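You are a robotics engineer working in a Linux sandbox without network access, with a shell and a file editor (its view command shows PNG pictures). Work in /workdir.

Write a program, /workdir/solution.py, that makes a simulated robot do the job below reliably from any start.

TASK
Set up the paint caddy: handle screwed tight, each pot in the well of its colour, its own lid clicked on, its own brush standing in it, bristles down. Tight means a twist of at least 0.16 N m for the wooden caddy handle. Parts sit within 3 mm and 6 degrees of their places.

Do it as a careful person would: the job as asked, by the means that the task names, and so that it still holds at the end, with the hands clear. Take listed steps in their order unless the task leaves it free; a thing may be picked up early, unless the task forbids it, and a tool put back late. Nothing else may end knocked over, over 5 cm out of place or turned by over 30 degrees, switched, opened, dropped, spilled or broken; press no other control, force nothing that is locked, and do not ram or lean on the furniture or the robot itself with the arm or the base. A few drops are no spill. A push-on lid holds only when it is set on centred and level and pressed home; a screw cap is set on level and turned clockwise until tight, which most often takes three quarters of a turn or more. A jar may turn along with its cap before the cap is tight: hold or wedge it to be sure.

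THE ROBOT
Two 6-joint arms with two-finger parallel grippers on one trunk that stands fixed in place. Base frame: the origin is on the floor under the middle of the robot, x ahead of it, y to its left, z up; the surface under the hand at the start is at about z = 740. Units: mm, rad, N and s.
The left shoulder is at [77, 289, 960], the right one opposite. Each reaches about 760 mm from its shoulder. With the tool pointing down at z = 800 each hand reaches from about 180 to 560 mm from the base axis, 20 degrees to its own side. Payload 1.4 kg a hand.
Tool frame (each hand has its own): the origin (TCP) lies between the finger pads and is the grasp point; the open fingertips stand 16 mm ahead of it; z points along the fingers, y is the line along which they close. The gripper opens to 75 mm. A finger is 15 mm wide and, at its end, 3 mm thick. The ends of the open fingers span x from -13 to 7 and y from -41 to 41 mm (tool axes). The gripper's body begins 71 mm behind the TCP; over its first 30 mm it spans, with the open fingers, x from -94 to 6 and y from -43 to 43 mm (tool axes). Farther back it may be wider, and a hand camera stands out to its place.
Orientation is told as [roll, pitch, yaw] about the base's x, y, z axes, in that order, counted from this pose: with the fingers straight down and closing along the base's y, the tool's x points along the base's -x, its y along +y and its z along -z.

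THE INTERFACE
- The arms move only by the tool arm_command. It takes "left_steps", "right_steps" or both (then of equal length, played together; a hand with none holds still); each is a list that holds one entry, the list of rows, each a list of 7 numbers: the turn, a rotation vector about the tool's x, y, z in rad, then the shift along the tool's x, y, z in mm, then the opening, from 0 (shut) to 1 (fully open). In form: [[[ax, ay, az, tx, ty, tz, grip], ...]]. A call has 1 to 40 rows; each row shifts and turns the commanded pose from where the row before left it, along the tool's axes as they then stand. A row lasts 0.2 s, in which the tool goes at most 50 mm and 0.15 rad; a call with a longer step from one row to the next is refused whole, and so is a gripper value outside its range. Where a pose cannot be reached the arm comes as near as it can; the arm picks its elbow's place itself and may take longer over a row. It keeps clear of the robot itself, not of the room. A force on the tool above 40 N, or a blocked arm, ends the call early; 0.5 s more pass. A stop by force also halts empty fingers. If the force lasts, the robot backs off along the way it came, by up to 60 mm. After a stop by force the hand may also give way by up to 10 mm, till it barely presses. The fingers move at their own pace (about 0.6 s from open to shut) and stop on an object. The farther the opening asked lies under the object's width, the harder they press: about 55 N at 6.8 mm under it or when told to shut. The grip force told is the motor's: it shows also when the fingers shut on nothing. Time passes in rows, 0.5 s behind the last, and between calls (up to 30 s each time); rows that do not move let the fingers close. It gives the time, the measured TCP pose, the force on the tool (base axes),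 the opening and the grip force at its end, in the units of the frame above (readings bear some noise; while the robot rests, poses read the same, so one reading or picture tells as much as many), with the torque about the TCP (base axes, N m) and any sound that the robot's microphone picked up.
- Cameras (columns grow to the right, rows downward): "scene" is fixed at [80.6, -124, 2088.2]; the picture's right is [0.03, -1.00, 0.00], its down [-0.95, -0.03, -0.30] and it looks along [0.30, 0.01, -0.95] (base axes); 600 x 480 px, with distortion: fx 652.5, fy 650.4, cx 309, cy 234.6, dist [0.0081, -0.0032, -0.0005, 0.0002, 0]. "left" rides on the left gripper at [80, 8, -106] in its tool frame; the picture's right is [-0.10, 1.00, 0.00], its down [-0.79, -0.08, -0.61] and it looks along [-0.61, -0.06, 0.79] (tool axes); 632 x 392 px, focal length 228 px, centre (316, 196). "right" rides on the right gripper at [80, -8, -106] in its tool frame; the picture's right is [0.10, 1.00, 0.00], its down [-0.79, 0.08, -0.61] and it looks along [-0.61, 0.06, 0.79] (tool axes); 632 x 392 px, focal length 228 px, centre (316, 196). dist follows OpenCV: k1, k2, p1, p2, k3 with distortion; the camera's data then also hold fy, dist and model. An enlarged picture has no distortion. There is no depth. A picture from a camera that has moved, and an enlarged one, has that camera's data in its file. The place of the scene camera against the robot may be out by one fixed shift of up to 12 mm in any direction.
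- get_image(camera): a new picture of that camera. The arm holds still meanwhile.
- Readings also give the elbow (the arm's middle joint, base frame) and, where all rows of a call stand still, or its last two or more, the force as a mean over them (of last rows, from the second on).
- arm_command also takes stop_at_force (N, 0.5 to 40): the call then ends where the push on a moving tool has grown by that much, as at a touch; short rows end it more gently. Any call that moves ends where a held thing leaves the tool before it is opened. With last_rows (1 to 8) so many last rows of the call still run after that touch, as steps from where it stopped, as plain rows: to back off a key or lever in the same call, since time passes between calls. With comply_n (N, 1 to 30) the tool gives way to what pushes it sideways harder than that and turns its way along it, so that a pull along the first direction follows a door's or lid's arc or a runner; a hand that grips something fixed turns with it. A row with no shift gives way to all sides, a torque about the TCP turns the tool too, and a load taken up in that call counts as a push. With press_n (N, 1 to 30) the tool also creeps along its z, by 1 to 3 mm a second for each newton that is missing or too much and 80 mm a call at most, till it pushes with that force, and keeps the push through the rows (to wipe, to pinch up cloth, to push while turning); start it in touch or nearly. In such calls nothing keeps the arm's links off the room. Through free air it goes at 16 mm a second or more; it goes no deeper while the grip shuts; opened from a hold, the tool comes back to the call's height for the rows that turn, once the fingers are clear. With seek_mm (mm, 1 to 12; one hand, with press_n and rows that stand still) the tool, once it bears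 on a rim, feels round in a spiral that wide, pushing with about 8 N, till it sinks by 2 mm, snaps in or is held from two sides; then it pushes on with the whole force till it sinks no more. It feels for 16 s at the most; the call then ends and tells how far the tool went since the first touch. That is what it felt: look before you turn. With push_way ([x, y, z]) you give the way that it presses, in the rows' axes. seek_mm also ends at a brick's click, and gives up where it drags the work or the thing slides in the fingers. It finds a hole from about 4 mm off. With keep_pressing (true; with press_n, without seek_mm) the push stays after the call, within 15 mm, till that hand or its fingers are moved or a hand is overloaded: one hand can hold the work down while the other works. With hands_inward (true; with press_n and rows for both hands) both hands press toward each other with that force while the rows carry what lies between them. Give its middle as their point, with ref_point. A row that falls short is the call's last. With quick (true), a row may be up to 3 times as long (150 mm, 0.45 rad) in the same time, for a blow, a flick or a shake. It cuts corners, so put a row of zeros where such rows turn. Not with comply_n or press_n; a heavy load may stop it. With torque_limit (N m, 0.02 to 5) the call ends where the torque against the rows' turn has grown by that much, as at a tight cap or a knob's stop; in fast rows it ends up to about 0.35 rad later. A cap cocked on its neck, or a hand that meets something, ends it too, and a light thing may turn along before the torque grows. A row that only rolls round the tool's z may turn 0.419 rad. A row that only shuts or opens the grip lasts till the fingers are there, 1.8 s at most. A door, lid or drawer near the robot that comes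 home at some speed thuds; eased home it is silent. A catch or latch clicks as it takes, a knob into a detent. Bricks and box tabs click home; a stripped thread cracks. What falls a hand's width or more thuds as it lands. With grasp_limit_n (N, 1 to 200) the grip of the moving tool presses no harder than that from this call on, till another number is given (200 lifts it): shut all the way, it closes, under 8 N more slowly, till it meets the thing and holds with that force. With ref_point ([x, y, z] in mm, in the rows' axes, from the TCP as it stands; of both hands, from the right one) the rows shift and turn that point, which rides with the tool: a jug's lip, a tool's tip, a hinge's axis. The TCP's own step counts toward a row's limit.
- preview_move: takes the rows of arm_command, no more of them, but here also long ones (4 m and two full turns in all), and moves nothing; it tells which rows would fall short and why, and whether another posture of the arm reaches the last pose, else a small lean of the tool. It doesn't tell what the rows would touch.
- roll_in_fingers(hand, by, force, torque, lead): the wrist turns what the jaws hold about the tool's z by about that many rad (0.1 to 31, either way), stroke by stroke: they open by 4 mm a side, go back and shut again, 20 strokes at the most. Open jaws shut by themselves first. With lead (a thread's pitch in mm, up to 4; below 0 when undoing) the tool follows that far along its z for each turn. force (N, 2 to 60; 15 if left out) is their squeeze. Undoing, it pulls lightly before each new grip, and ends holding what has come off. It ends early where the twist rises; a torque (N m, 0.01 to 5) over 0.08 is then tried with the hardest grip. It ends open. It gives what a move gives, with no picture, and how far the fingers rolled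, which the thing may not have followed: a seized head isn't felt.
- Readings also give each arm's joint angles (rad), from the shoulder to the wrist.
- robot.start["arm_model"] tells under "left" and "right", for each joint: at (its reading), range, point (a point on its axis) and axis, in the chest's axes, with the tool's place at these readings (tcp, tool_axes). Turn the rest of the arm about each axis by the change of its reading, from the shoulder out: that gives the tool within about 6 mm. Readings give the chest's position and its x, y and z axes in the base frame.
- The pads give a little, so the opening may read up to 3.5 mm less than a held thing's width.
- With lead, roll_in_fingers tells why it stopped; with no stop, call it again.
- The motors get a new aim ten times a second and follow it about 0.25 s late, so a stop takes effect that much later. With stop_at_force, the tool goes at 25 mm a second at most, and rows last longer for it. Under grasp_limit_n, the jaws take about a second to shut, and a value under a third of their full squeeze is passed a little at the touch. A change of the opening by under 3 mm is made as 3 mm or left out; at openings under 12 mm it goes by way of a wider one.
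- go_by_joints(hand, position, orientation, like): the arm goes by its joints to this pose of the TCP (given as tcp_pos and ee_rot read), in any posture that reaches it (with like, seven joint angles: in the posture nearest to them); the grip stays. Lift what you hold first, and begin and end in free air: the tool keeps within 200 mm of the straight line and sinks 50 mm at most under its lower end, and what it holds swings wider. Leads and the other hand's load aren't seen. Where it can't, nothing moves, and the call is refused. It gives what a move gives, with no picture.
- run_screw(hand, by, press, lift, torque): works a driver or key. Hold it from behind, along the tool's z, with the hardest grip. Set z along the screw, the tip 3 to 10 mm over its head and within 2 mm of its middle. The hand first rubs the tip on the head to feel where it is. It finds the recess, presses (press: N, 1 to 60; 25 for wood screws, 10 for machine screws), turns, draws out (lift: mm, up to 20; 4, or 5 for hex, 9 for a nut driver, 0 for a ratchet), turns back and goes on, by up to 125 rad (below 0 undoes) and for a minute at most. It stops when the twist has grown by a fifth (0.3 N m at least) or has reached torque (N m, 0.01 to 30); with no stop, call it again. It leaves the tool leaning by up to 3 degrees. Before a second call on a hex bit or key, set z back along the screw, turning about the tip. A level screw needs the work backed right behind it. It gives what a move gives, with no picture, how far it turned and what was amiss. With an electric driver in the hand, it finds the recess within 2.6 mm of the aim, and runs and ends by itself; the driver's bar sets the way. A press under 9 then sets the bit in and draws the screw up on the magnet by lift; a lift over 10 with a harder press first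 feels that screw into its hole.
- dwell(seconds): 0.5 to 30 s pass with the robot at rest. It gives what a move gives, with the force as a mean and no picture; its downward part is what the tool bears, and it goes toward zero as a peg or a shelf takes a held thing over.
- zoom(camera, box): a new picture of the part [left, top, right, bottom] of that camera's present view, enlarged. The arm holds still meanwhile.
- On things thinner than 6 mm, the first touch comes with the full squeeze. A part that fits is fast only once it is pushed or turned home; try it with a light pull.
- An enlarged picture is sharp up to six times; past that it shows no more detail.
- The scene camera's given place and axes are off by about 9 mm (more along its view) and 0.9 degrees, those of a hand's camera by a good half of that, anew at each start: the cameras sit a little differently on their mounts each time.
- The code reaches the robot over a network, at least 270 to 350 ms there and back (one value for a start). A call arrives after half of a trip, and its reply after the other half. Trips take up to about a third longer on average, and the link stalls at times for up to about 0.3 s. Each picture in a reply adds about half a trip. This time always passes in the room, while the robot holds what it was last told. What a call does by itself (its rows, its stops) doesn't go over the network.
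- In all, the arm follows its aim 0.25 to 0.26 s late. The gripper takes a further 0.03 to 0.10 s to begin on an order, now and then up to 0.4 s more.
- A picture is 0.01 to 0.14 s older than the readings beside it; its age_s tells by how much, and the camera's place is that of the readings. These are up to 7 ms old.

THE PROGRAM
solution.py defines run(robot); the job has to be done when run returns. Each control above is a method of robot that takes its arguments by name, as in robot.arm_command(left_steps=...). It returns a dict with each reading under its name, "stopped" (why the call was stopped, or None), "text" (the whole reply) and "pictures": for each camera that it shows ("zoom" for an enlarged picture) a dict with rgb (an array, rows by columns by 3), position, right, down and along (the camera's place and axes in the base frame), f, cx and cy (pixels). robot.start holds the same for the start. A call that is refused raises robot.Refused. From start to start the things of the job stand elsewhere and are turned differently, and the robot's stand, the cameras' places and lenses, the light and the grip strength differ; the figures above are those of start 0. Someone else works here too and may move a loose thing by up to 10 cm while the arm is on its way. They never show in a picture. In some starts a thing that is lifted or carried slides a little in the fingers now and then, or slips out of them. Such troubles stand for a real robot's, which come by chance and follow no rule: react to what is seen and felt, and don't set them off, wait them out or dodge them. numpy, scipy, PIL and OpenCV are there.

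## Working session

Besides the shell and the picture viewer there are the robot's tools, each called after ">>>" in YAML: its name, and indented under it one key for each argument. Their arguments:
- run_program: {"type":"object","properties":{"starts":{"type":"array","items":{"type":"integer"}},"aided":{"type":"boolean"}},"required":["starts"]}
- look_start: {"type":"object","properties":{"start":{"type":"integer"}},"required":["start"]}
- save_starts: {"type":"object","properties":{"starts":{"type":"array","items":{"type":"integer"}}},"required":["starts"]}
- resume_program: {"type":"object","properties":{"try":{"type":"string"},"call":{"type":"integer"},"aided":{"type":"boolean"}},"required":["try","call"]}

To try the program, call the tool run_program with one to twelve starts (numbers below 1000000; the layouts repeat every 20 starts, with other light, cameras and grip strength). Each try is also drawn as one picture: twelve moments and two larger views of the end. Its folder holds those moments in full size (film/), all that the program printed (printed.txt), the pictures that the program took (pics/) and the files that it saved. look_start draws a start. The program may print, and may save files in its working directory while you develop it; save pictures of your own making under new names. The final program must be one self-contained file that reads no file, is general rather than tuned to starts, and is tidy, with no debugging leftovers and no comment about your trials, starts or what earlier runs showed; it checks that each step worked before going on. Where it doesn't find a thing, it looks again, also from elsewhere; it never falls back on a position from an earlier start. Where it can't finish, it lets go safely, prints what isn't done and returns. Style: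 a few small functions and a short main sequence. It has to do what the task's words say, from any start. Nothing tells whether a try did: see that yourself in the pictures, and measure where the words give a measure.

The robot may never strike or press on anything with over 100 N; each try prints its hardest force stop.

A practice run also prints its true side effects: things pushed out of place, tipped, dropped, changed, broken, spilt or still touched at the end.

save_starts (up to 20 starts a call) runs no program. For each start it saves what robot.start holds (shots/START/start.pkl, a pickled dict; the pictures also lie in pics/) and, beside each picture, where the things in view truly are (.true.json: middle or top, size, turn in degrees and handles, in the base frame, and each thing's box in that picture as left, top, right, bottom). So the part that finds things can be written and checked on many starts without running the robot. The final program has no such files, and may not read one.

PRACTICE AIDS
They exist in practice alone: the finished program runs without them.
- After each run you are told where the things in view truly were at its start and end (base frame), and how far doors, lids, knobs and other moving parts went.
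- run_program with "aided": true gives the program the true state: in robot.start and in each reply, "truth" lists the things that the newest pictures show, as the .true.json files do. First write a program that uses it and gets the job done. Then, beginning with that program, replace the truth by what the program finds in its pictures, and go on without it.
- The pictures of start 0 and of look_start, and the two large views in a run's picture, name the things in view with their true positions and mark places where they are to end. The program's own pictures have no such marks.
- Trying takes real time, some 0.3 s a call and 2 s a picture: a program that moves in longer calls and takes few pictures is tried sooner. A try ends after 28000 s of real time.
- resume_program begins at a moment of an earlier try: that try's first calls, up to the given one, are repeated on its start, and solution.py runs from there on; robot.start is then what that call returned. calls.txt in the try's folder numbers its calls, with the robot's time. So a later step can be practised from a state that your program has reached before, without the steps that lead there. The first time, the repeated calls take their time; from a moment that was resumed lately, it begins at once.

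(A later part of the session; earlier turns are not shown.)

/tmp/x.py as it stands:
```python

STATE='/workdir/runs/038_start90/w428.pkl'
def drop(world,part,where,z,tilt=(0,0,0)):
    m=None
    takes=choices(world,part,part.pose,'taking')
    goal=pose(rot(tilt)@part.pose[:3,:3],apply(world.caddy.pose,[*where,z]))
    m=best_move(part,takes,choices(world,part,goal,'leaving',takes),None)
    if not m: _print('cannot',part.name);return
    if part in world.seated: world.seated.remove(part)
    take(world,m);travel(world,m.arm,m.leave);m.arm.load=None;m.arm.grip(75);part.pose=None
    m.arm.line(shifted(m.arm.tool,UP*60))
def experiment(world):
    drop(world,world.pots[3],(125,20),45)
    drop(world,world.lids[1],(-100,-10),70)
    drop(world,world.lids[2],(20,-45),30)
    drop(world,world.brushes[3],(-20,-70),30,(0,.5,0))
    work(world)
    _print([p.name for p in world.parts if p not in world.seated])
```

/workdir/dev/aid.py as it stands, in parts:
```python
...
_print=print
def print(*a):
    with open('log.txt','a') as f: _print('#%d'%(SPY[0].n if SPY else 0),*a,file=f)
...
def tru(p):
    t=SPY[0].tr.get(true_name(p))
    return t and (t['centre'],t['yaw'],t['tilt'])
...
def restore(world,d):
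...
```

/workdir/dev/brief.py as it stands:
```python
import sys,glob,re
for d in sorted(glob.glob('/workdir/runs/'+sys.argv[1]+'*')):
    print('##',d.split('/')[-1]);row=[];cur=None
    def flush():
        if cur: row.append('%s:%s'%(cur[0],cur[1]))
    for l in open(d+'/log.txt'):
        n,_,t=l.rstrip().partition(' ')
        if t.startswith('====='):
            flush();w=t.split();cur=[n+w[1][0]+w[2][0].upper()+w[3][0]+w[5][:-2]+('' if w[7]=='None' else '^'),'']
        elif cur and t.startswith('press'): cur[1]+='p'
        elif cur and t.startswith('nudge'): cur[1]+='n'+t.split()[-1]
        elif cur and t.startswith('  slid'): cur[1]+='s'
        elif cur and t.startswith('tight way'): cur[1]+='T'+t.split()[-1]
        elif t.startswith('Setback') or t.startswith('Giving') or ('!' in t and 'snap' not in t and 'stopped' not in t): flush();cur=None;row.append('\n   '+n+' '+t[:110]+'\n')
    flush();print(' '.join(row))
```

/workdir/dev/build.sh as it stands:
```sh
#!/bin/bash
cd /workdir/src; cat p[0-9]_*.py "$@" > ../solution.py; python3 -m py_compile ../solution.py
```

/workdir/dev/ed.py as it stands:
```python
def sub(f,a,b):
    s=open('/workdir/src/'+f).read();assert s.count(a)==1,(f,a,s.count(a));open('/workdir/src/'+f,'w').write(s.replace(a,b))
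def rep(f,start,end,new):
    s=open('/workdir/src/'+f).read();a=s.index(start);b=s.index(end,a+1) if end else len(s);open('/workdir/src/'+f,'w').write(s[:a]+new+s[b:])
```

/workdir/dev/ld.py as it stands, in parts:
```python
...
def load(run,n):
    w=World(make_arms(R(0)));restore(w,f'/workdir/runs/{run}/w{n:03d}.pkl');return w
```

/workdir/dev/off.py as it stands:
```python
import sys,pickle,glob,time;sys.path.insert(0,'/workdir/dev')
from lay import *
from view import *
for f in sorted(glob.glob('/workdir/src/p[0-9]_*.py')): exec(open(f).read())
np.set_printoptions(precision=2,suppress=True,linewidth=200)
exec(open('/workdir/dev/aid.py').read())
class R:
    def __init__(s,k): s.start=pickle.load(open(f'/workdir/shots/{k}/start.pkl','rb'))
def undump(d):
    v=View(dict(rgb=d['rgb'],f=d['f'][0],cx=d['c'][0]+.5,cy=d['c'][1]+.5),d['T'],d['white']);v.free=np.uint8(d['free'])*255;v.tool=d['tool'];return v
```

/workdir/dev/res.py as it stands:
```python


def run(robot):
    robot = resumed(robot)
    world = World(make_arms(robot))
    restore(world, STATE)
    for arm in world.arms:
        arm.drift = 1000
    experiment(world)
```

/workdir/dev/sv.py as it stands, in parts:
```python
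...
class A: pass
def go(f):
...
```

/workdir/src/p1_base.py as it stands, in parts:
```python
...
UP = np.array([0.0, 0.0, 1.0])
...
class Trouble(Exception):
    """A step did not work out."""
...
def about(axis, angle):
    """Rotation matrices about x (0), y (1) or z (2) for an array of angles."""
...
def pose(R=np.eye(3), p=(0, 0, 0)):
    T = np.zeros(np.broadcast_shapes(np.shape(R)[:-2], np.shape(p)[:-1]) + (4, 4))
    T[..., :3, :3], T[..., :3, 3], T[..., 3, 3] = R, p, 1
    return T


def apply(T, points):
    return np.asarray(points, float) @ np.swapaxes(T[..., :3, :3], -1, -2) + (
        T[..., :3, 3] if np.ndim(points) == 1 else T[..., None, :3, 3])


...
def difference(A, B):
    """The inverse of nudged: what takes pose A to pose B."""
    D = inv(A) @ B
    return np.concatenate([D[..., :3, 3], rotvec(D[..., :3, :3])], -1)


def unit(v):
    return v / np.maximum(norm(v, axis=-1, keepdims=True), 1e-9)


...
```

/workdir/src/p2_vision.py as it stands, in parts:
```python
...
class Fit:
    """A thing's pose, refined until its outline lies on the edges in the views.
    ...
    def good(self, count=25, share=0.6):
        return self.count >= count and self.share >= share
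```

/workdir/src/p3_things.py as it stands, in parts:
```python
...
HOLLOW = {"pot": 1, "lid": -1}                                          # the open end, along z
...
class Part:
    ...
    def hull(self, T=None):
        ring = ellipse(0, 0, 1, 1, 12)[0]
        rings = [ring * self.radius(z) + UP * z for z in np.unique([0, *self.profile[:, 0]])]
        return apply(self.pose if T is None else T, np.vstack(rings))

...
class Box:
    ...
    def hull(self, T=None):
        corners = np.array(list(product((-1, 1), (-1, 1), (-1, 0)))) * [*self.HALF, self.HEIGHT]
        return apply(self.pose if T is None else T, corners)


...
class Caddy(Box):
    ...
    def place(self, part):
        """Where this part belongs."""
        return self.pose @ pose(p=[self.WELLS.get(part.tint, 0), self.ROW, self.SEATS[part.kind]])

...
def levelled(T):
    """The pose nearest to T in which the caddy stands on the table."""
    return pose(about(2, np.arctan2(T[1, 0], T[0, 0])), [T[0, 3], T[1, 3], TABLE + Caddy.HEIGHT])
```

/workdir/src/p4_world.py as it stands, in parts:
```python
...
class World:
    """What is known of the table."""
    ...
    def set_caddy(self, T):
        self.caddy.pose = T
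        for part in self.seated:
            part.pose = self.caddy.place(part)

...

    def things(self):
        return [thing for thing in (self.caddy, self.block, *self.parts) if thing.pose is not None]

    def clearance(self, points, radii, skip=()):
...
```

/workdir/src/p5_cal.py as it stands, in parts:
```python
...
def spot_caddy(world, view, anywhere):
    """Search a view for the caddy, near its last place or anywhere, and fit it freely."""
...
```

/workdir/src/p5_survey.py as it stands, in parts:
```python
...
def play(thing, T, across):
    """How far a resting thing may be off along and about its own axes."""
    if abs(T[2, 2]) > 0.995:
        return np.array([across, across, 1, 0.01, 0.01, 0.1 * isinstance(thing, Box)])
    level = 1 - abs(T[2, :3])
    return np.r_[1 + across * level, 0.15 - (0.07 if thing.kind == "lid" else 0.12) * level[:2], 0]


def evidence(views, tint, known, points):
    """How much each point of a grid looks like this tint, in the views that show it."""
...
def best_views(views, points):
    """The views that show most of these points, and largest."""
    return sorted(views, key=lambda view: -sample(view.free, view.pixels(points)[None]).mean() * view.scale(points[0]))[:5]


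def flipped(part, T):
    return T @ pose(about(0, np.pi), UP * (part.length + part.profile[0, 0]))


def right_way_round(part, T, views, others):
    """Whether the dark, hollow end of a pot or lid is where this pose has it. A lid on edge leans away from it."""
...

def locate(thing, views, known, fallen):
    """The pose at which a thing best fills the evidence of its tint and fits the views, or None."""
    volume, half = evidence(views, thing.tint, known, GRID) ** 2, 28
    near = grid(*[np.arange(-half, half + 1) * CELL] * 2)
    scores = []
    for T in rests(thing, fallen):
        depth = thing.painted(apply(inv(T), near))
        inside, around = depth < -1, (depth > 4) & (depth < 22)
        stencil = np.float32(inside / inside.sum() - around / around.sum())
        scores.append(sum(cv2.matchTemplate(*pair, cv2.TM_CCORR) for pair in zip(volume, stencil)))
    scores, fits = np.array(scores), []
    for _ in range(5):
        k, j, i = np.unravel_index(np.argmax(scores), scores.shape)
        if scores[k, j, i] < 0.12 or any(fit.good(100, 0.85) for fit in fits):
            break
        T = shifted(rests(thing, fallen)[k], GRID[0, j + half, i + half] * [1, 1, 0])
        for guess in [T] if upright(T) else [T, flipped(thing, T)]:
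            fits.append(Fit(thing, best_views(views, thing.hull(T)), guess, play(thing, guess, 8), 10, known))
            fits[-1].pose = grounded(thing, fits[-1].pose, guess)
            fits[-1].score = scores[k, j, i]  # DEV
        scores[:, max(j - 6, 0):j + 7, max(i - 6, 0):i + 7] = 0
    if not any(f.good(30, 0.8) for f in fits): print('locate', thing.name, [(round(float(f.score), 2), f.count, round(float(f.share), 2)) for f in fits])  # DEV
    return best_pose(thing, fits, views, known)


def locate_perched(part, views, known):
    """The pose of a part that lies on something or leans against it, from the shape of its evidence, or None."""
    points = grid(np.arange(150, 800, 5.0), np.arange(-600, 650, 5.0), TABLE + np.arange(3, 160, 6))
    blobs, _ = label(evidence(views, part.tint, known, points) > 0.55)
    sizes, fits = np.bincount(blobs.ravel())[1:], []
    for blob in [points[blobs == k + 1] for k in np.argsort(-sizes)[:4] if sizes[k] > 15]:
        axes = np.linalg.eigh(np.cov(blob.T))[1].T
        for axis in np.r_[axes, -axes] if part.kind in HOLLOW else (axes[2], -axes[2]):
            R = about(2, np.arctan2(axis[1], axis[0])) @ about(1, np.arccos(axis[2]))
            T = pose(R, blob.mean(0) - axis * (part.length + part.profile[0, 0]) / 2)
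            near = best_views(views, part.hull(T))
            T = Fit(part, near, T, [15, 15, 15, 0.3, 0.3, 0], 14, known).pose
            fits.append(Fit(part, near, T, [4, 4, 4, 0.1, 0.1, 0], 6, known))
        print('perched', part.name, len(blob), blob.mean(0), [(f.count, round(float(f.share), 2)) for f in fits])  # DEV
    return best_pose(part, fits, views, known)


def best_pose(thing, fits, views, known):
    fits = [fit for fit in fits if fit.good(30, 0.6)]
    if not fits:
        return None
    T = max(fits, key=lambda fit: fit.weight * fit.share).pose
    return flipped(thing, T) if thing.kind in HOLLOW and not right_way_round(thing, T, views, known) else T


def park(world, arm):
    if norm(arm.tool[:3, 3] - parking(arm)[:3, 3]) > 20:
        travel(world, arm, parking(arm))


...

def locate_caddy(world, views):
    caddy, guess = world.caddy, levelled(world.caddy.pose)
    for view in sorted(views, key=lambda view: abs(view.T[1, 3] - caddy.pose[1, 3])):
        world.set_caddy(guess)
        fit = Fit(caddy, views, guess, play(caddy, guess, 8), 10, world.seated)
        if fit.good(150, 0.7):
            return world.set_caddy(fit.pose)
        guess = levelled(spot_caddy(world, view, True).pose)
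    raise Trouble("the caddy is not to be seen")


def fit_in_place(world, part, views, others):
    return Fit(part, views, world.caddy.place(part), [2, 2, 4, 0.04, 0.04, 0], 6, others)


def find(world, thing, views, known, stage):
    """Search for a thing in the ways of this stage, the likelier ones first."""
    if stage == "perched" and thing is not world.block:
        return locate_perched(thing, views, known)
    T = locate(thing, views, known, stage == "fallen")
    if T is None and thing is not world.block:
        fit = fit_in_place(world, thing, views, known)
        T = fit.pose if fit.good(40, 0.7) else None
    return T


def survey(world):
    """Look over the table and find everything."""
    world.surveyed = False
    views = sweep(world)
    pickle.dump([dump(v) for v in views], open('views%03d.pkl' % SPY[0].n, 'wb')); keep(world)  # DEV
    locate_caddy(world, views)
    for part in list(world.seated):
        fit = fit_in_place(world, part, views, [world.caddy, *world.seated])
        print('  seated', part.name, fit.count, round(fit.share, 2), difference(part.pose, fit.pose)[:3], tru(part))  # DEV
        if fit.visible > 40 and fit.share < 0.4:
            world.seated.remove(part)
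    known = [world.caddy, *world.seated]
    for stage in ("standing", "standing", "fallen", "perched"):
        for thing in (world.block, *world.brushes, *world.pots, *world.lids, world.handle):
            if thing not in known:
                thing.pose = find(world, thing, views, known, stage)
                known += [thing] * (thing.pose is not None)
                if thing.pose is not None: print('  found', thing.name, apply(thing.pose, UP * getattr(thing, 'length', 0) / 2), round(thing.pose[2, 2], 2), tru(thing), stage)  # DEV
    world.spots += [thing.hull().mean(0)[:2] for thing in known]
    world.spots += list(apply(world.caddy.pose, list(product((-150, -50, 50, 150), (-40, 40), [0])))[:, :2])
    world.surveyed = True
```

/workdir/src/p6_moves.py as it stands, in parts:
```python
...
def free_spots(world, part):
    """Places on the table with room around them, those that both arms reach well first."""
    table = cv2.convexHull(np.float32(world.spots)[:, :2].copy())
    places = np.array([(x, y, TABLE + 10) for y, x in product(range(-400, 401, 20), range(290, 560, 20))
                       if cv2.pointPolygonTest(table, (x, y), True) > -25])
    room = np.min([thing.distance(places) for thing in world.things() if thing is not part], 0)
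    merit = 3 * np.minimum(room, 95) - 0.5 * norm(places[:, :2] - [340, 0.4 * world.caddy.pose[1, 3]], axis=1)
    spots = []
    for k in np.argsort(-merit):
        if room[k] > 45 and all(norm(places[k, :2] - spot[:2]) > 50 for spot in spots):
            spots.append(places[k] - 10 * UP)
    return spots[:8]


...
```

```bash
cd /workdir; for f in runs/03[5-8]_*/log.txt; do python3 - $f <<'EOF'
import sys,re
L=open(sys.argv[1]).read().split('\n')
for i,l in enumerate(L):
    m=re.match(r'#\d+ locate (\w+ \w+) (.*)',l)
    if m:
        nx=[x for x in L[i+1:i+3] if 'found '+m[1] in x]
        if nx: print(sys.argv[1][5:-8],m[1],m[2][:60],nx[0].split(m[1])[1][:75])
EOF
done | cut -c1-190 | head -40
```

```text
035_start55 yellow brush [(0.63, 441, 0.79), (0.21, 153, 0.26), (0.2, 143, 0.24)]  [ 500.  -191.6  822.2] 1.0 ([503.0, -195.0, 822.0], -128.0, 0)
036_start60 brush block [(0.46, 482, 0.78), (0.38, 350, 0.54), (0.32, 262, 0.43), (0  [ 440.3 -380.2  788. ] 1.0 ([441.0, -376.0, 764.0], -58.0, 0)
036_start60 red brush [(0.59, 366, 0.76), (0.27, 37, 0.06), (0.14, 57, 0.12), (0.1  [ 427.3 -360.4  822.2] 1.0 ([428.0, -357.0, 822.0], -58.0, 0)
036_start63 red brush [(0.53, 444, 0.8), (0.24, 84, 0.17), (0.18, 136, 0.25), (0.1  [ 529.6 -258.1  822.2] 1.0 ([532.0, -258.0, 822.0], -69.0, 0)
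036_start68 yellow lid [(0.81, 286, 0.76), (0.24, 64, 0.17), (0.19, 44, 0.12), (0.1  [508.2  83.8 751. ] 1.0 ([496.0, 85.0, 751.0], -169.0, 0)
036_start68 brush block [(0.55, 389, 0.75), (0.43, 278, 0.51), (0.42, 273, 0.51), (0  [ 474.2 -316.7  788. ] 1.0 ([460.0, -315.0, 764.0], -90.0, 0)
036_start74 red brush [(0.57, 461, 0.78), (0.2, 0, 0.0), (0.2, 83, 0.14), (0.2, 13  [510.5 -44.6 822.2] 1.0 ([505.0, -41.0, 822.0], -58.0, 0)
036_start74 green brush [(0.59, 321, 0.7), (0.24, 26, 0.05), (0.2, 134, 0.23), (0.17  [ 558.3 -123.7  822.2] 1.0 ([554.0, -119.0, 822.0], -58.0, 0)
036_start76 brush block [(0.54, 449, 0.78), (0.45, 349, 0.55), (0.42, 261, 0.5), (0.  [ 496.7 -221.3  788. ] 1.0 ([497.0, -222.0, 764.0], -83.0, 0)
036_start76 brush block [(0.55, 483, 0.79), (0.44, 307, 0.53), (0.43, 292, 0.48), (0  [ 496.9 -221.5  788. ] 1.0 ([497.0, -222.0, 764.0], -83.0, 0)
036_start76 brush block [(0.54, 497, 0.79), (0.44, 334, 0.56), (0.43, 306, 0.51), (0  [ 497. -221.  788.] 1.0 ([497.0, -222.0, 764.0], -83.0, 0)
036_start76 green brush [(0.58, 390, 0.78), (0.21, 121, 0.21), (0.19, 109, 0.18), (0  [ 505.1 -289.1  822.2] 1.0 ([506.0, -291.0, 822.0], -83.0, 0)
036_start76 brush block [(0.55, 446, 0.77), (0.43, 340, 0.55), (0.42, 334, 0.54), (0  [ 497.1 -221.3  788. ] 1.0 ([497.0, -222.0, 764.0], -83.0, 0)
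036_start76 green lid [(0.48, 115, 0.29), (0.14, 26, 0.07)]  [334.7  96.9 767.8] 0.0 ([336.0, 96.0, 767.0], -159.0, 97)
036_start76 green lid [(0.46, 74, 0.19), (0.14, 53, 0.13)]  [334.6  97.1 767.8] -0.0 ([336.0, 96.0, 767.0], -159.0, 97)
036_start76 red brush [(0.51, 422, 0.78), (0.21, 75, 0.13), (0.18, 139, 0.26)]  [ 493.9 -197.7  822.2] 1.0 ([494.0, -200.0, 822.0], -83.0, 0)
036_start76 green lid [(0.5, 185, 0.47), (0.12, 54, 0.14)]  [329.8  98.1 767.8] 0.0 ([332.0, 97.0, 767.0], -159.0, 97)
037_start85 red brush [(0.58, 437, 0.76), (0.2, 106, 0.18), (0.17, 65, 0.16), (0.1  [ 542.5 -281.8  822.2] 1.0 ([545.0, -282.0, 822.0], -83.0, 0)
037_start85 blue brush [(0.65, 462, 0.78), (0.22, 174, 0.29), (0.2, 125, 0.21), (0.  [ 536.7 -235.9  822.2] 1.0 ([539.0, -236.0, 822.0], -83.0, 0)
037_start86 brush block [(0.56, 401, 0.78), (0.44, 246, 0.46), (0.43, 275, 0.46), (0  [ 460.9 -341.   788. ] 1.0 ([456.0, -349.0, 764.0], -89.0, 0)
037_start86 brush block [(0.58, 417, 0.77), (0.45, 249, 0.46), (0.44, 225, 0.43), (0  [ 460.6 -341.3  788. ] 1.0 ([456.0, -349.0, 764.0], -89.0, 0)
037_start86 brush block [(0.56, 362, 0.75), (0.45, 240, 0.46), (0.44, 261, 0.49), (0  [ 460.5 -341.4  788. ] 1.0 ([456.0, -349.0, 764.0], -89.0, 0)
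037_start86 brush block [(0.56, 381, 0.79), (0.45, 268, 0.49), (0.43, 267, 0.48), (0  [ 460.1 -341.   788. ] 1.0 ([456.0, -349.0, 764.0], -89.0, 0)
037_start86 brush block [(0.57, 433, 0.76), (0.46, 202, 0.42), (0.45, 280, 0.49), (0  [ 460.7 -341.4  788. ] 1.0 ([456.0, -349.0, 764.0], -89.0, 0)
037_start86 blue lid [(0.49, 85, 0.22)]  [348.1 -82.8 767.8] 0.0 ([345.0, -90.0, 767.0], -131.0, 97)
037_start87 red brush [(0.63, 412, 0.77), (0.19, 150, 0.25), (0.17, 102, 0.18), (0  [ 513.3 -373.1  822.2] 1.0 ([509.0, -369.0, 822.0], -107.0, 0)
037_start87 blue brush [(0.63, 472, 0.8), (0.21, 116, 0.2), (0.16, 101, 0.17), (0.1  [ 527.1 -329.1  822.2] 1.0 ([522.0, -325.0, 822.0], -107.0, 0)
037_start90 brush block [(0.55, 429, 0.79), (0.43, 265, 0.52), (0.43, 296, 0.49), (0  [ 501.  -240.3  788. ] 1.0 ([494.0, -240.0, 764.0], -98.0, 0)
037_start90 brush block [(0.55, 480, 0.79), (0.44, 316, 0.52), (0.43, 288, 0.48), (0  [ 500.8 -239.8  788. ] 1.0 ([494.0, -240.0, 764.0], -98.0, 0)
037_start90 brush block [(0.54, 419, 0.76), (0.44, 286, 0.49), (0.43, 279, 0.53), (0  [ 501.5 -240.1  788. ] 1.0 ([494.0, -240.0, 764.0], -98.0, 0)
037_start90 brush block [(0.55, 478, 0.78), (0.44, 279, 0.51), (0.43, 288, 0.49), (0  [ 500.9 -240.4  788. ] 1.0 ([494.0, -240.0, 764.0], -98.0, 0)
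037_start90 red brush [(0.63, 399, 0.78), (0.21, 108, 0.19), (0.17, 209, 0.39)]  [ 503.6 -217.4  822.2] 1.0 ([498.0, -217.0, 822.0], -98.0, 0)
037_start90 yellow brush [(0.56, 434, 0.74), (0.21, 95, 0.16), (0.2, 127, 0.23), (0.1  [ 498.5 -263.1  822.2] 1.0 ([491.0, -263.0, 822.0], -98.0, 0)
037_start90 green brush [(0.62, 476, 0.8), (0.22, 82, 0.17), (0.22, 133, 0.22), (0.2  [ 492.  -309.   822.2] 1.0 ([485.0, -308.0, 822.0], -98.0, 0)
037_start90 blue brush [(0.64, 456, 0.78), (0.2, 117, 0.2), (0.18, 109, 0.19), (0.1  [ 510.4 -172.   822.2] 1.0 ([504.0, -172.0, 822.0], -98.0, 0)
037_start93 red brush [(0.53, 405, 0.72), (0.23, 38, 0.11), (0.21, 12, 0.03), (0.2  [ 536.6 -227.   822.2] 1.0 ([546.0, -226.0, 822.0], -69.0, 0)
037_start93 yellow brush [(0.59, 426, 0.78), (0.25, 81, 0.18), (0.21, 155, 0.26), (0.  [ 552.8 -269.9  822.2] 1.0 ([563.0, -270.0, 822.0], -69.0, 0)
037_start93 green brush [(0.62, 368, 0.73), (0.27, 56, 0.11), (0.26, 39, 0.08), (0.2  [ 572.3 -312.3  822.2] 1.0 ([579.0, -313.0, 822.0], -69.0, 0)
037_start93 blue brush [(0.6, 385, 0.67), (0.18, 106, 0.18), (0.16, 118, 0.21)]  [ 520.5 -183.9  822.2] 1.0 ([530.0, -183.0, 822.0], -69.0, 0)
037_start97 brush block [(0.56, 379, 0.69), (0.44, 245, 0.45), (0.43, 245, 0.45), (0  [ 523.7 -244.7  788. ] 1.0 ([530.0, -245.0, 764.0], -96.0, 0)
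```

```bash
cd /workdir; cat > /tmp/e.py <<'EOF'
exec(open('/workdir/dev/ed.py').read())
sub('p5_survey.py','''def locate(thing, views, known, fallen):
    """The pose at which a thing best fills the evidence of its tint and fits the views, or None."""''','''def resting_fits(thing, views, known, fallen):
    """Fits of a thing at the places on the table where it best fills the evidence of its tint."""''')
sub('p5_survey.py','''    return best_pose(thing, fits, views, known)


def locate_perched(part, views, known):
    """The pose of a part that lies on something or leans against it, from the shape of its evidence, or None."""''','''    return fits


def perched_fits(part, views, known):
    """Fits of a part that may lie on something or lean against it, from the shape of its evidence."""''')
rep('p5_survey.py','''        print('perched', part.name''','def park','''            fits[-1].weight *= 0.8
        print('perched', part.name, len(blob), blob.mean(0), [(f.count, round(float(f.share), 2)) for f in fits[-6:]])  # DEV
    return fits


''')
rep('p5_survey.py','def fit_in_place','def survey','''def fit_in_place(world, part, views, others):
    seat = world.caddy.place(part)
    return Fit(part, best_views(views, part.hull(seat)), seat, [2, 2, 4, 0.04, 0.04, 0], 6, others)


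def find(world, thing, views, known, thorough):
    """Give a thing the pose that fits best, also a fallen or perched one if thorough. Tells if that is sure."""
    fits = resting_fits(thing, views, known, thorough)
    if thing is not world.block and not any(fit.good(30, 0.8) for fit in fits):
        fits += [fit for fit in [fit_in_place(world, thing, views, known)] if fit.good(40, 0.7)]
        fits += perched_fits(thing, views, known) if thorough else []
    fit = max((fit for fit in fits if fit.good(30, 0.6)), key=lambda fit: fit.weight * fit.share, default=None)
    thing.pose = fit and fit.pose
    if fit and thing.kind in HOLLOW and not right_way_round(thing, fit.pose, views, known):
        thing.pose = flipped(thing, fit.pose)
    if fit: print('  found', thing.name, apply(thing.pose, UP * getattr(thing, 'length', 0) / 2), round(thing.pose[2, 2], 2), tru(thing), fit.count, round(fit.share, 2), 'thorough' * thorough)  # DEV
    return fit and fit.good(30, 0.8)


''')
rep('p5_survey.py','''    known = [world.caddy, *world.seated]
''','''    world.spots += list(apply''','''    unsure = [thing for thing in (world.block, *world.brushes, *world.pots, *world.lids, world.handle)
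              if thing not in world.seated]
    for thing in unsure:
        thing.pose = None
    for thorough in (False, False, True, True):
        unsure = [thing for thing in unsure if not find(world, thing, views, world.things(thing), thorough)]
    world.spots += [thing.hull().mean(0)[:2] for thing in world.things()]
''')
sub('p4_world.py','''    def things(self):
        return [thing for thing in (self.caddy, self.block, *self.parts) if thing.pose is not None]
''','''    def things(self, but=None):
        return [thing for thing in (self.caddy, self.block, *self.parts) if thing.pose is not None and thing is not but]
''')
sub('p6_moves.py','for thing in world.things() if thing is not part], 0)','for thing in world.things(part)], 0)')
EOF
python3 /tmp/e.py; dev/build.sh ../dev/aid.py; cat dev/sv.py; ls runs/040_start90/views*
```

```text
# offline survey on dumps: sv.py glob...
exec(open('/workdir/dev/off.py').read())
import re,os
class A: pass
def go(f):
    global sweep,keep,print
    d=os.path.dirname(f);n=int(f[-7:-4]) if f[-8]=='s' else int(f[-8:-4])
    vs=[undump(x) for x in pickle.load(open(f,'rb'))]
    ws=sorted(glob.glob(d+'/w*.pkl'),key=lambda s:int(s.split('/w')[-1][:-4]))
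    w=[x for x in ws if int(x.split('/w')[-1][:-4])<n] or ws[:1]
    world=World([A(),A()]);restore(world,w[-1]);sweep=lambda w:vs;keep=lambda w:0
    tr={}
    for l in open(d+'/log.txt'):
        m=re.match(r'#%d   found (\w+ \w+) .* \(\[(.*)\], (.*), (.*)\)'%n,l)
        if m: tr[m[1]]=np.array(eval(m[2]))
    out=[];print=lambda *a:out.append(' '.join(map(str,a)))
    t=time.time();survey(world)
    _print(d.split('/')[-1],n,'%.0fs'%(time.time()-t),'seated',len(world.seated),'missing',[p.name for p in world.parts if p.pose is None],
       'odd',[(p.name,apply(p.pose,UP*p.length/2).round(),round(p.pose[2,2],1)) for p in world.parts if p.pose is not None and p not in world.seated and (not upright(p.pose) and p.kind!='handle' or p.name in tr and norm((apply(p.pose,UP*p.length/2)-tr[p.name])[:2])>25)])
    for o in out:
        if o.startswith('locate') and 'block' not in o or V: _print('     ',o)
    return world,vs
class S: n=0;tr={}
SPY.append(S);V='-v' in sys.argv
_pd=pickle.dump;pickle.dump=lambda *a:0;os.chdir('/tmp')
if __name__=='__main__':
  for g in sys.argv[1:]:
    for f in sorted(glob.glob('/workdir/runs/'+g+'.pkl')): go(f)
runs/040_start90/views103.pkl
runs/040_start90/views172.pkl
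runs/040_start90/views222.pkl
runs/040_start90/views271.pkl
runs/040_start90/views321.pkl
runs/040_start90/views371.pkl
runs/040_start90/views420.pkl
runs/040_start90/views470.pkl
runs/040_start90/views519.pkl
runs/040_start90/views569.pkl
runs/040_start90/views618.pkl
```

```bash
cd /workdir; timeout 570 python3 dev/sv.py '040*/views103' '040*/views222' '039*/views279' '037_start93/views*' '036_start74/views*' '036_start68/views*' '037_start97/views*' 2>&1 | grep -v "^      locate" | cut -c1-260
```

```text
040_start90 103 28s seated 4 missing [] odd [('green lid', array([360.,  76., 751.]), np.float64(-1.0)), ('blue brush', array([363., 185., 747.]), np.float64(-0.0))]
040_start90 222 29s seated 4 missing [] odd [('blue pot', array([502., -12., 780.]), np.float64(-1.0)), ('green lid', array([360.,  76., 751.]), np.float64(-1.0)), ('blue brush', array([363., 185., 747.]), np.float64(0.0))]
039_start90 279 22s seated 5 missing [] odd [('red lid', array([330., 325., 768.]), np.float64(-0.1)), ('green lid', array([350.,  73., 751.]), np.float64(-1.0)), ('blue brush', array([368., 178., 747.]), np.float64(-0.0))]
037_start93 98 58s seated 0 missing [] odd []
037_start93 701 5s seated 12 missing [] odd []
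036_start74 98 24s seated 0 missing [] odd []
036_start74 488 10s seated 6 missing [] odd []
036_start74 721 6s seated 12 missing [] odd []
036_start68 100 25s seated 0 missing [] odd []
036_start68 150 14s seated 0 missing [] odd []
036_start68 458 15s seated 2 missing [] odd []
036_start68 830 6s seated 12 missing [] odd []
037_start97 98 16s seated 0 missing [] odd []
037_start97 706 6s seated 12 missing [] odd []
```

```bash
cd /workdir; timeout 570 python3 dev/sv.py -v '040*/views103' '040*/views222' 2>&1 | grep "blue pot" | cut -c1-260
```

```text
      locate blue pot [(0.48, 196, 0.36), (0.39, 208, 0.68), (0.19, 196, 0.35), (0.18, 57, 0.1), (0.17, 28, 0.06)]
        round blue pot -1.18
        found blue pot [502.9 -12.3 771. ] -1.0 None 208 0.68 
      locate blue pot [(0.39, 208, 0.68), (0.17, 28, 0.06), (0.13, 51, 0.1)]
        round blue pot -1.18
        found blue pot [502.9 -12.3 771. ] -1.0 None 208 0.68 
      locate blue pot [(0.39, 208, 0.68)]
      perched blue pot 1750 [498.1 -11.1 810. ] [(210, 0.4), (231, 0.4), (514, 0.98), (260, 0.42), (161, 0.28), (515, 0.98)]
      perched blue pot 64 [727.7   2.5 796.8] [(120, 0.19), (183, 0.32), (91, 0.16), (37, 0.07), (134, 0.24), (86, 0.15)]
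      perched blue pot 49 [443.6 -32.4 780.2] [(89, 0.16), (99, 0.17), (46, 0.17), (126, 0.27), (80, 0.14), (65, 0.23)]
      perched blue pot 37 [572.3 -52.6 755.8] [(76, 0.17), (49, 0.09), (83, 0.15), (84, 0.16), (70, 0.13), (63, 0.13)]
        round blue pot -2.04
        found blue pot [503.  -12.3 801.9] 1.0 None 515 0.98 thorough
040_start90 222 35s seated 4 missing [] odd [('blue pot', array([502., -12., 780.]), np.float64(-1.0)), ('green lid', array([360.,  76., 751.]), np.float64(-1.0)), ('blue brush', array([363., 185., 747.]), np.float64(0.0))]
      locate blue pot [(0.49, 165, 0.32), (0.37, 162, 0.68), (0.21, 76, 0.15), (0.19, 105, 0.2), (0.17, 36, 0.06)]
        round blue pot -0.39
        found blue pot [502.1 -12.3 780.4] -1.0 None 243 0.74 
      locate blue pot [(0.37, 162, 0.68), (0.17, 36, 0.06), (0.15, 52, 0.17), (0.13, 39, 0.07)]
        round blue pot -0.39
        found blue pot [502.1 -12.3 780.4] -1.0 None 243 0.74 
      locate blue pot [(0.37, 162, 0.68), (0.15, 52, 0.17)]
      perched blue pot 1739 [501.7 -12.2 807.8] [(140, 0.28), (241, 0.45), (255, 0.47), (176, 0.35), (254, 0.43), (220, 0.45)]
      perched blue pot 70 [729.2   2.6 795.4] [(185, 0.27), (185, 0.32), (95, 0.18), (104, 0.17), (157, 0.28), (78, 0.14)]
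      perched blue pot 46 [443.7 -31.6 779.8] [(112, 0.27), (106, 0.21), (74, 0.28), (112, 0.23), (109, 0.2), (81, 0.16)]
      perched blue pot 44 [ 731.2 -153.1  799.9] [(176, 0.32), (79, 0.15), (50, 0.12), (96, 0.23), (79, 0.15), (48, 0.1)]
        round blue pot -0.39
        found blue pot [502.1 -12.3 780.4] -1.0 None 243 0.74 thorough
      locate blue pot [(0.37, 162, 0.68), (0.15, 52, 0.17)]
      perched blue pot 1739 [501.7 -12.2 807.8] [(140, 0.28), (241, 0.45), (255, 0.47), (176, 0.35), (254, 0.43), (220, 0.45)]
      perched blue pot 70 [729.2   2.6 795.4] [(185, 0.27), (185, 0.32), (95, 0.18), (104, 0.17), (157, 0.28), (78, 0.14)]
      perched blue pot 46 [443.7 -31.6 779.8] [(112, 0.27), (106, 0.21), (74, 0.28), (112, 0.23), (109, 0.2), (81, 0.16)]
      perched blue pot 44 [ 731.2 -153.1  799.9] [(176, 0.32), (79, 0.15), (50, 0.12), (96, 0.23), (79, 0.15), (48, 0.1)]
        round blue pot -0.39
        found blue pot [502.1 -12.3 780.4] -1.0 None 243 0.74 thorough
```

```bash
cd /workdir; cat > /tmp/e.py <<'EOF'
exec(open('/workdir/dev/ed.py').read())
rep('p5_survey.py','''        axes = np.linalg.eigh''','''            R = about(2, np.arctan2(axis''','''        a, b, c = np.linalg.eigh(np.cov(blob.T))[1].T
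        for axis in unit(np.array([UP, a, b, c, a + b, a - b, b + c, b - c, a + c, a - c] if part.kind in HOLLOW else [c, -c])):
            if any(fit.good(100, 0.9) for fit in fits):
                break
''')
EOF
python3 /tmp/e.py; dev/build.sh ../dev/aid.py; timeout 570 python3 dev/sv.py -v '040*/views222' '040*/views3*' '039*/views279' 2>&1 | grep -E "found (blue pot|yellow lid).*thorough|_start" | cut -c1-200
```

```text
040_start90 222 20s seated 4 missing [] odd [('green lid', array([360.,  76., 751.]), np.float64(-1.0)), ('blue brush', array([363., 185., 747.]), np.float64(0.0))]
        found blue pot [502.7 -12.3 801. ] 1.0 None 535 0.98 thorough
040_start90 321 19s seated 4 missing [] odd [('green lid', array([361.,  76., 751.]), np.float64(-1.0)), ('blue brush', array([363., 185., 747.]), np.float64(0.0))]
        found blue pot [503.3 -12.1 801.2] 1.0 None 480 0.98 thorough
040_start90 371 81s seated 4 missing [] odd [('green lid', array([361.,  76., 751.]), np.float64(-1.0)), ('blue brush', array([363., 185., 747.]), np.float64(0.0))]
        found blue pot [502.7 -11.5 802. ] 1.0 None 539 0.97 thorough
039_start90 279 17s seated 5 missing [] odd [('red lid', array([330., 325., 768.]), np.float64(-0.1)), ('green lid', array([350.,  73., 751.]), np.float64(-1.0)), ('blue brush', array([368., 178., 747
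        found yellow lid [450.  214.3 822.3] 1.0 None 387 0.98 thorough
```

```bash
cd /workdir; dev/build.sh ../dev/aid.py ../dev/res.py /tmp/x.py
```

```text
(no output)
```

>>> resume_program:
  try: "038_start90"
  call: 428
  aided: true

```text
start 90: the program ran to its end; ended at 2096 s after 547 calls; force stops 0; side effects: none; picture: runs/041_start90/film.png
truly, at the start (base frame, mm): paint caddy middle [463.0, 111.0, 764.0], turned -85.0 degrees; red paint pot middle [494.0, 466.0, 771.0], turned -97.0 degrees; red chubby brush middle [498.0, -217.0, 822.0], turned -98.0 degrees; yellow paint pot middle [682.0, 419.0, 771.0], turned 130.0 degrees; yellow chubby brush middle [491.0, -263.0, 822.0], turned -98.0 degrees; green paint pot middle [349.0, 215.0, 771.0], turned -180.0 degrees; green chubby brush middle [485.0, -308.0, 822.0], turned -98.0 degrees; blue paint pot middle [587.0, 85.0, 771.0], turned -84.0 degrees; blue chubby brush middle [504.0, -172.0, 822.0], turned -98.0 degrees; wooden caddy handle middle [609.0, -238.0, 757.0], turned -35.0 degrees; red funnel lid middle [596.0, -32.0, 751.0], turned 135.0 degrees; yellow funnel lid middle [330.0, 328.0, 751.0], turned 63.0 degrees; green funnel lid middle [331.0, 107.0, 751.0], turned -112.0 degrees; blue funnel lid middle [597.0, 297.0, 751.0], turned -67.0 degrees; brush block middle [494.0, -240.0, 764.0], turned -98.0 degrees
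truly, at the end (base frame, mm): paint caddy middle [463.0, 108.0, 764.0], turned -85.0 degrees; red paint pot middle [456.0, 245.0, 779.0], turned -127.0 degrees; red chubby brush middle [456.0, 245.0, 826.0], turned -57.0 degrees; yellow paint pot middle [464.0, 171.0, 779.0], turned 63.0 degrees; yellow chubby brush middle [464.0, 171.0, 826.0], turned -30.0 degrees; green paint pot middle [475.0, 47.0, 779.0], turned 137.0 degrees; green chubby brush middle [477.0, 48.0, 827.0], turned -56.0 degrees; blue paint pot middle [482.0, -27.0, 779.0], turned -107.0 degrees; blue chubby brush middle [483.0, -27.0, 827.0], turned -131.0 degrees; wooden caddy handle middle [469.0, 109.0, 827.0], turned -149.0 degrees; red funnel lid middle [456.0, 245.0, 811.0], turned -170.0 degrees; yellow funnel lid middle [464.0, 171.0, 811.0], turned 54.0 degrees; green funnel lid middle [475.0, 47.0, 811.0], turned 175.0 degrees; blue funnel lid middle [482.0, -27.0, 811.0], turned -79.0 degrees
Setback: the caddy is not to be seen
[]
```

```bash
cd /workdir; python3 dev/brief.py 041 | cut -c1-400 | head -40
```

```text
## 041_start90

   #104 Setback: the caddy is not to be seen
 #148yLl23^: #167bPr66^: #187bPr15:p #210rLr38^: #229rLl15:p #258yLl15:pp #290gLl30^: #309gLr57^: #331gLl15:pp #364bLl23:p #391rBl60:p #416yBr52:sspp #447gBr38:p #472bBl6:p
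```

```bash
cd /workdir; cat > /tmp/t.py <<'EOF'
import sys
exec(open('/workdir/dev/sv.py').read().split("if __name__")[0])
F=Fit
def lc(world,views):
    caddy, guess = world.caddy, levelled(world.caddy.pose)
    fit = Fit(caddy, views, guess, play(caddy, guess, 8), 10, world.seated)
    _print(fit.count,fit.share,difference(guess,fit.pose)[:3]);raise KeyError
locate_caddy=lc
for g in ['041*/views*','040*/views[12]*','038*/views*']:
  for f in sorted(glob.glob('/workdir/runs/'+g+'.pkl')):
    _print(f[14:],end=' ')
    try: go(f)
    except KeyError: pass
EOF
python3 /tmp/t.py
```

```text
041_start90/views104.pkl 52 0.024761904761904763 [-2.1  4.8  0.4]
041_start90/views148.pkl 56 0.02349979018044482 [-0.3  0.9  0.5]
041_start90/views547.pkl 1791 0.8396624472573839 [ 0.1  0.4 -0.6]
040_start90/views103.pkl 2004 0.7722543352601156 [ 0.  -0.  -1.1]
040_start90/views172.pkl 2100 0.8092485549132948 [ 0.1 -0.4 -0.6]
040_start90/views222.pkl 1992 0.7920477137176939 [-0.4  0.2 -0.6]
040_start90/views271.pkl 1995 0.7989587505006007 [ 0.1 -0.1 -0.5]
038_start106/views100.pkl 2899 0.8955823293172691 [-0.  -0.  -0.2]
038_start106/views620.pkl 1493 0.8262313226342003 [-2.1 -1.2 -0.1]
038_start106/views840.pkl 1356 0.846441947565543 [ 1.2 -0.1  0. ]
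038_start119/views098.pkl 3246 0.9449781659388646 [-0.  -0.  -0.8]
038_start119/views450.pkl 2666 0.9117647058823529 [-0.4  0.5 -1.2]
038_start119/views621.pkl 1916 0.8084388185654009 [-0.   0.8 -1.2]
038_start119/views834.pkl 1664 0.7973167225682798 [-0.1  0.6 -1.1]
038_start86/views100.pkl 2778 0.8932475884244373 [0.  0.  0.5]
038_start86/views378.pkl 2992 0.8896818316978888 [1.4 1.1 0.7]
038_start86/views784.pkl 1212 0.8015873015873016 [0.9 0.8 0.8]
038_start87/views098.pkl 3151 0.9618437118437119 [ 0.  -0.  -0.5]
038_start87/views159.pkl 3334 0.9452792741706832 [ 0.1  0.7 -0.8]
038_start87/views614.pkl 2020 0.8699397071490095 [ 1.   0.6 -0.5]
038_start87/views824.pkl 1717 0.8470646275283671 [ 0.1  0.4 -0.4]
038_start90/views098.pkl 3169 0.9588502269288957 [-0. -0. -1.]
038_start90/views712.pkl 1858 0.8441617446615175 [-0.2  0.7 -0.6]
038_start98/views097.pkl 3133 0.9534388314059647 [ 0.   0.  -0.6]
038_start98/views156.pkl 3127 0.9348281016442451 [-0.1  0.  -0.5]
038_start98/views562.pkl 1526 0.8284473398479913 [-0.3  0.4  0.1]
038_start98/views795.pkl 1175 0.8303886925795053 [-1.1 -0.  -0.1]
```

```bash
cd /workdir; cat > /tmp/t.py <<'EOF'
import sys
exec(open('/workdir/dev/sv.py').read().split("if __name__")[0])
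for n in (104,148):
  views=[undump(x) for x in pickle.load(open('/workdir/runs/041_start90/views%d.pkl'%n,'rb'))]
  world=World([A(),A()]);restore(world,'/workdir/runs/040_start90/w103.pkl')
  caddy, guess = world.caddy, levelled(world.caddy.pose)
  for others in (world.seated,[p for p in world.seated if p.name!='blue pot'],[]):
    fit = Fit(caddy, views, guess, play(caddy, guess, 8), 10, others)
    _print(n,[p.name for p in others],fit.count,fit.share,difference(guess,fit.pose)[:3])
EOF
python3 /tmp/t.py
```

```text
104 ['brown handle', 'red pot', 'yellow pot', 'green pot'] 1800 0.6944444444444444 [-0.   0.1 -0.8]
104 ['brown handle', 'red pot', 'yellow pot', 'green pot'] 1800 0.6944444444444444 [-0.   0.1 -0.8]
104 [] 1847 0.5580060422960725 [-0.1  0.  -0.7]
148 ['brown handle', 'red pot', 'yellow pot', 'green pot'] 1862 0.7158785082660515 [-0.1 -0.2 -0.7]
148 ['brown handle', 'red pot', 'yellow pot', 'green pot'] 1862 0.7158785082660515 [-0.1 -0.2 -0.7]
148 [] 1918 0.5787567893783947 [-0.2 -0.2 -0.6]
```

```bash
cd /workdir; cat > /tmp/e.py <<'EOF'
exec(open('/workdir/dev/ed.py').read())
rep('p5_survey.py','def locate_caddy','def fit_in_place','''def locate_caddy(world, views):
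    """Find the caddy at its last place, or else by searching the views."""
    caddy, last = world.caddy, levelled(world.caddy.pose)
    for view in [None, *sorted(views, key=lambda view: abs(view.T[1, 3] - last[1, 3]))]:
        world.set_caddy(levelled(spot_caddy(world, view, True).pose) if view else last)
        fit = Fit(caddy, views, caddy.pose, play(caddy, caddy.pose, 8), 10, world.seated)
        if fit.good(150, 0.62):
            return world.set_caddy(fit.pose)
    world.set_caddy(last)
    raise Trouble("the caddy is not to be seen")


''')
EOF
python3 /tmp/e.py; dev/build.sh ../dev/aid.py; rm -rf runs/039_start90/pics runs/039_start90/d*.jpg runs/0[012]*/pics
```

```text
(no output)
```

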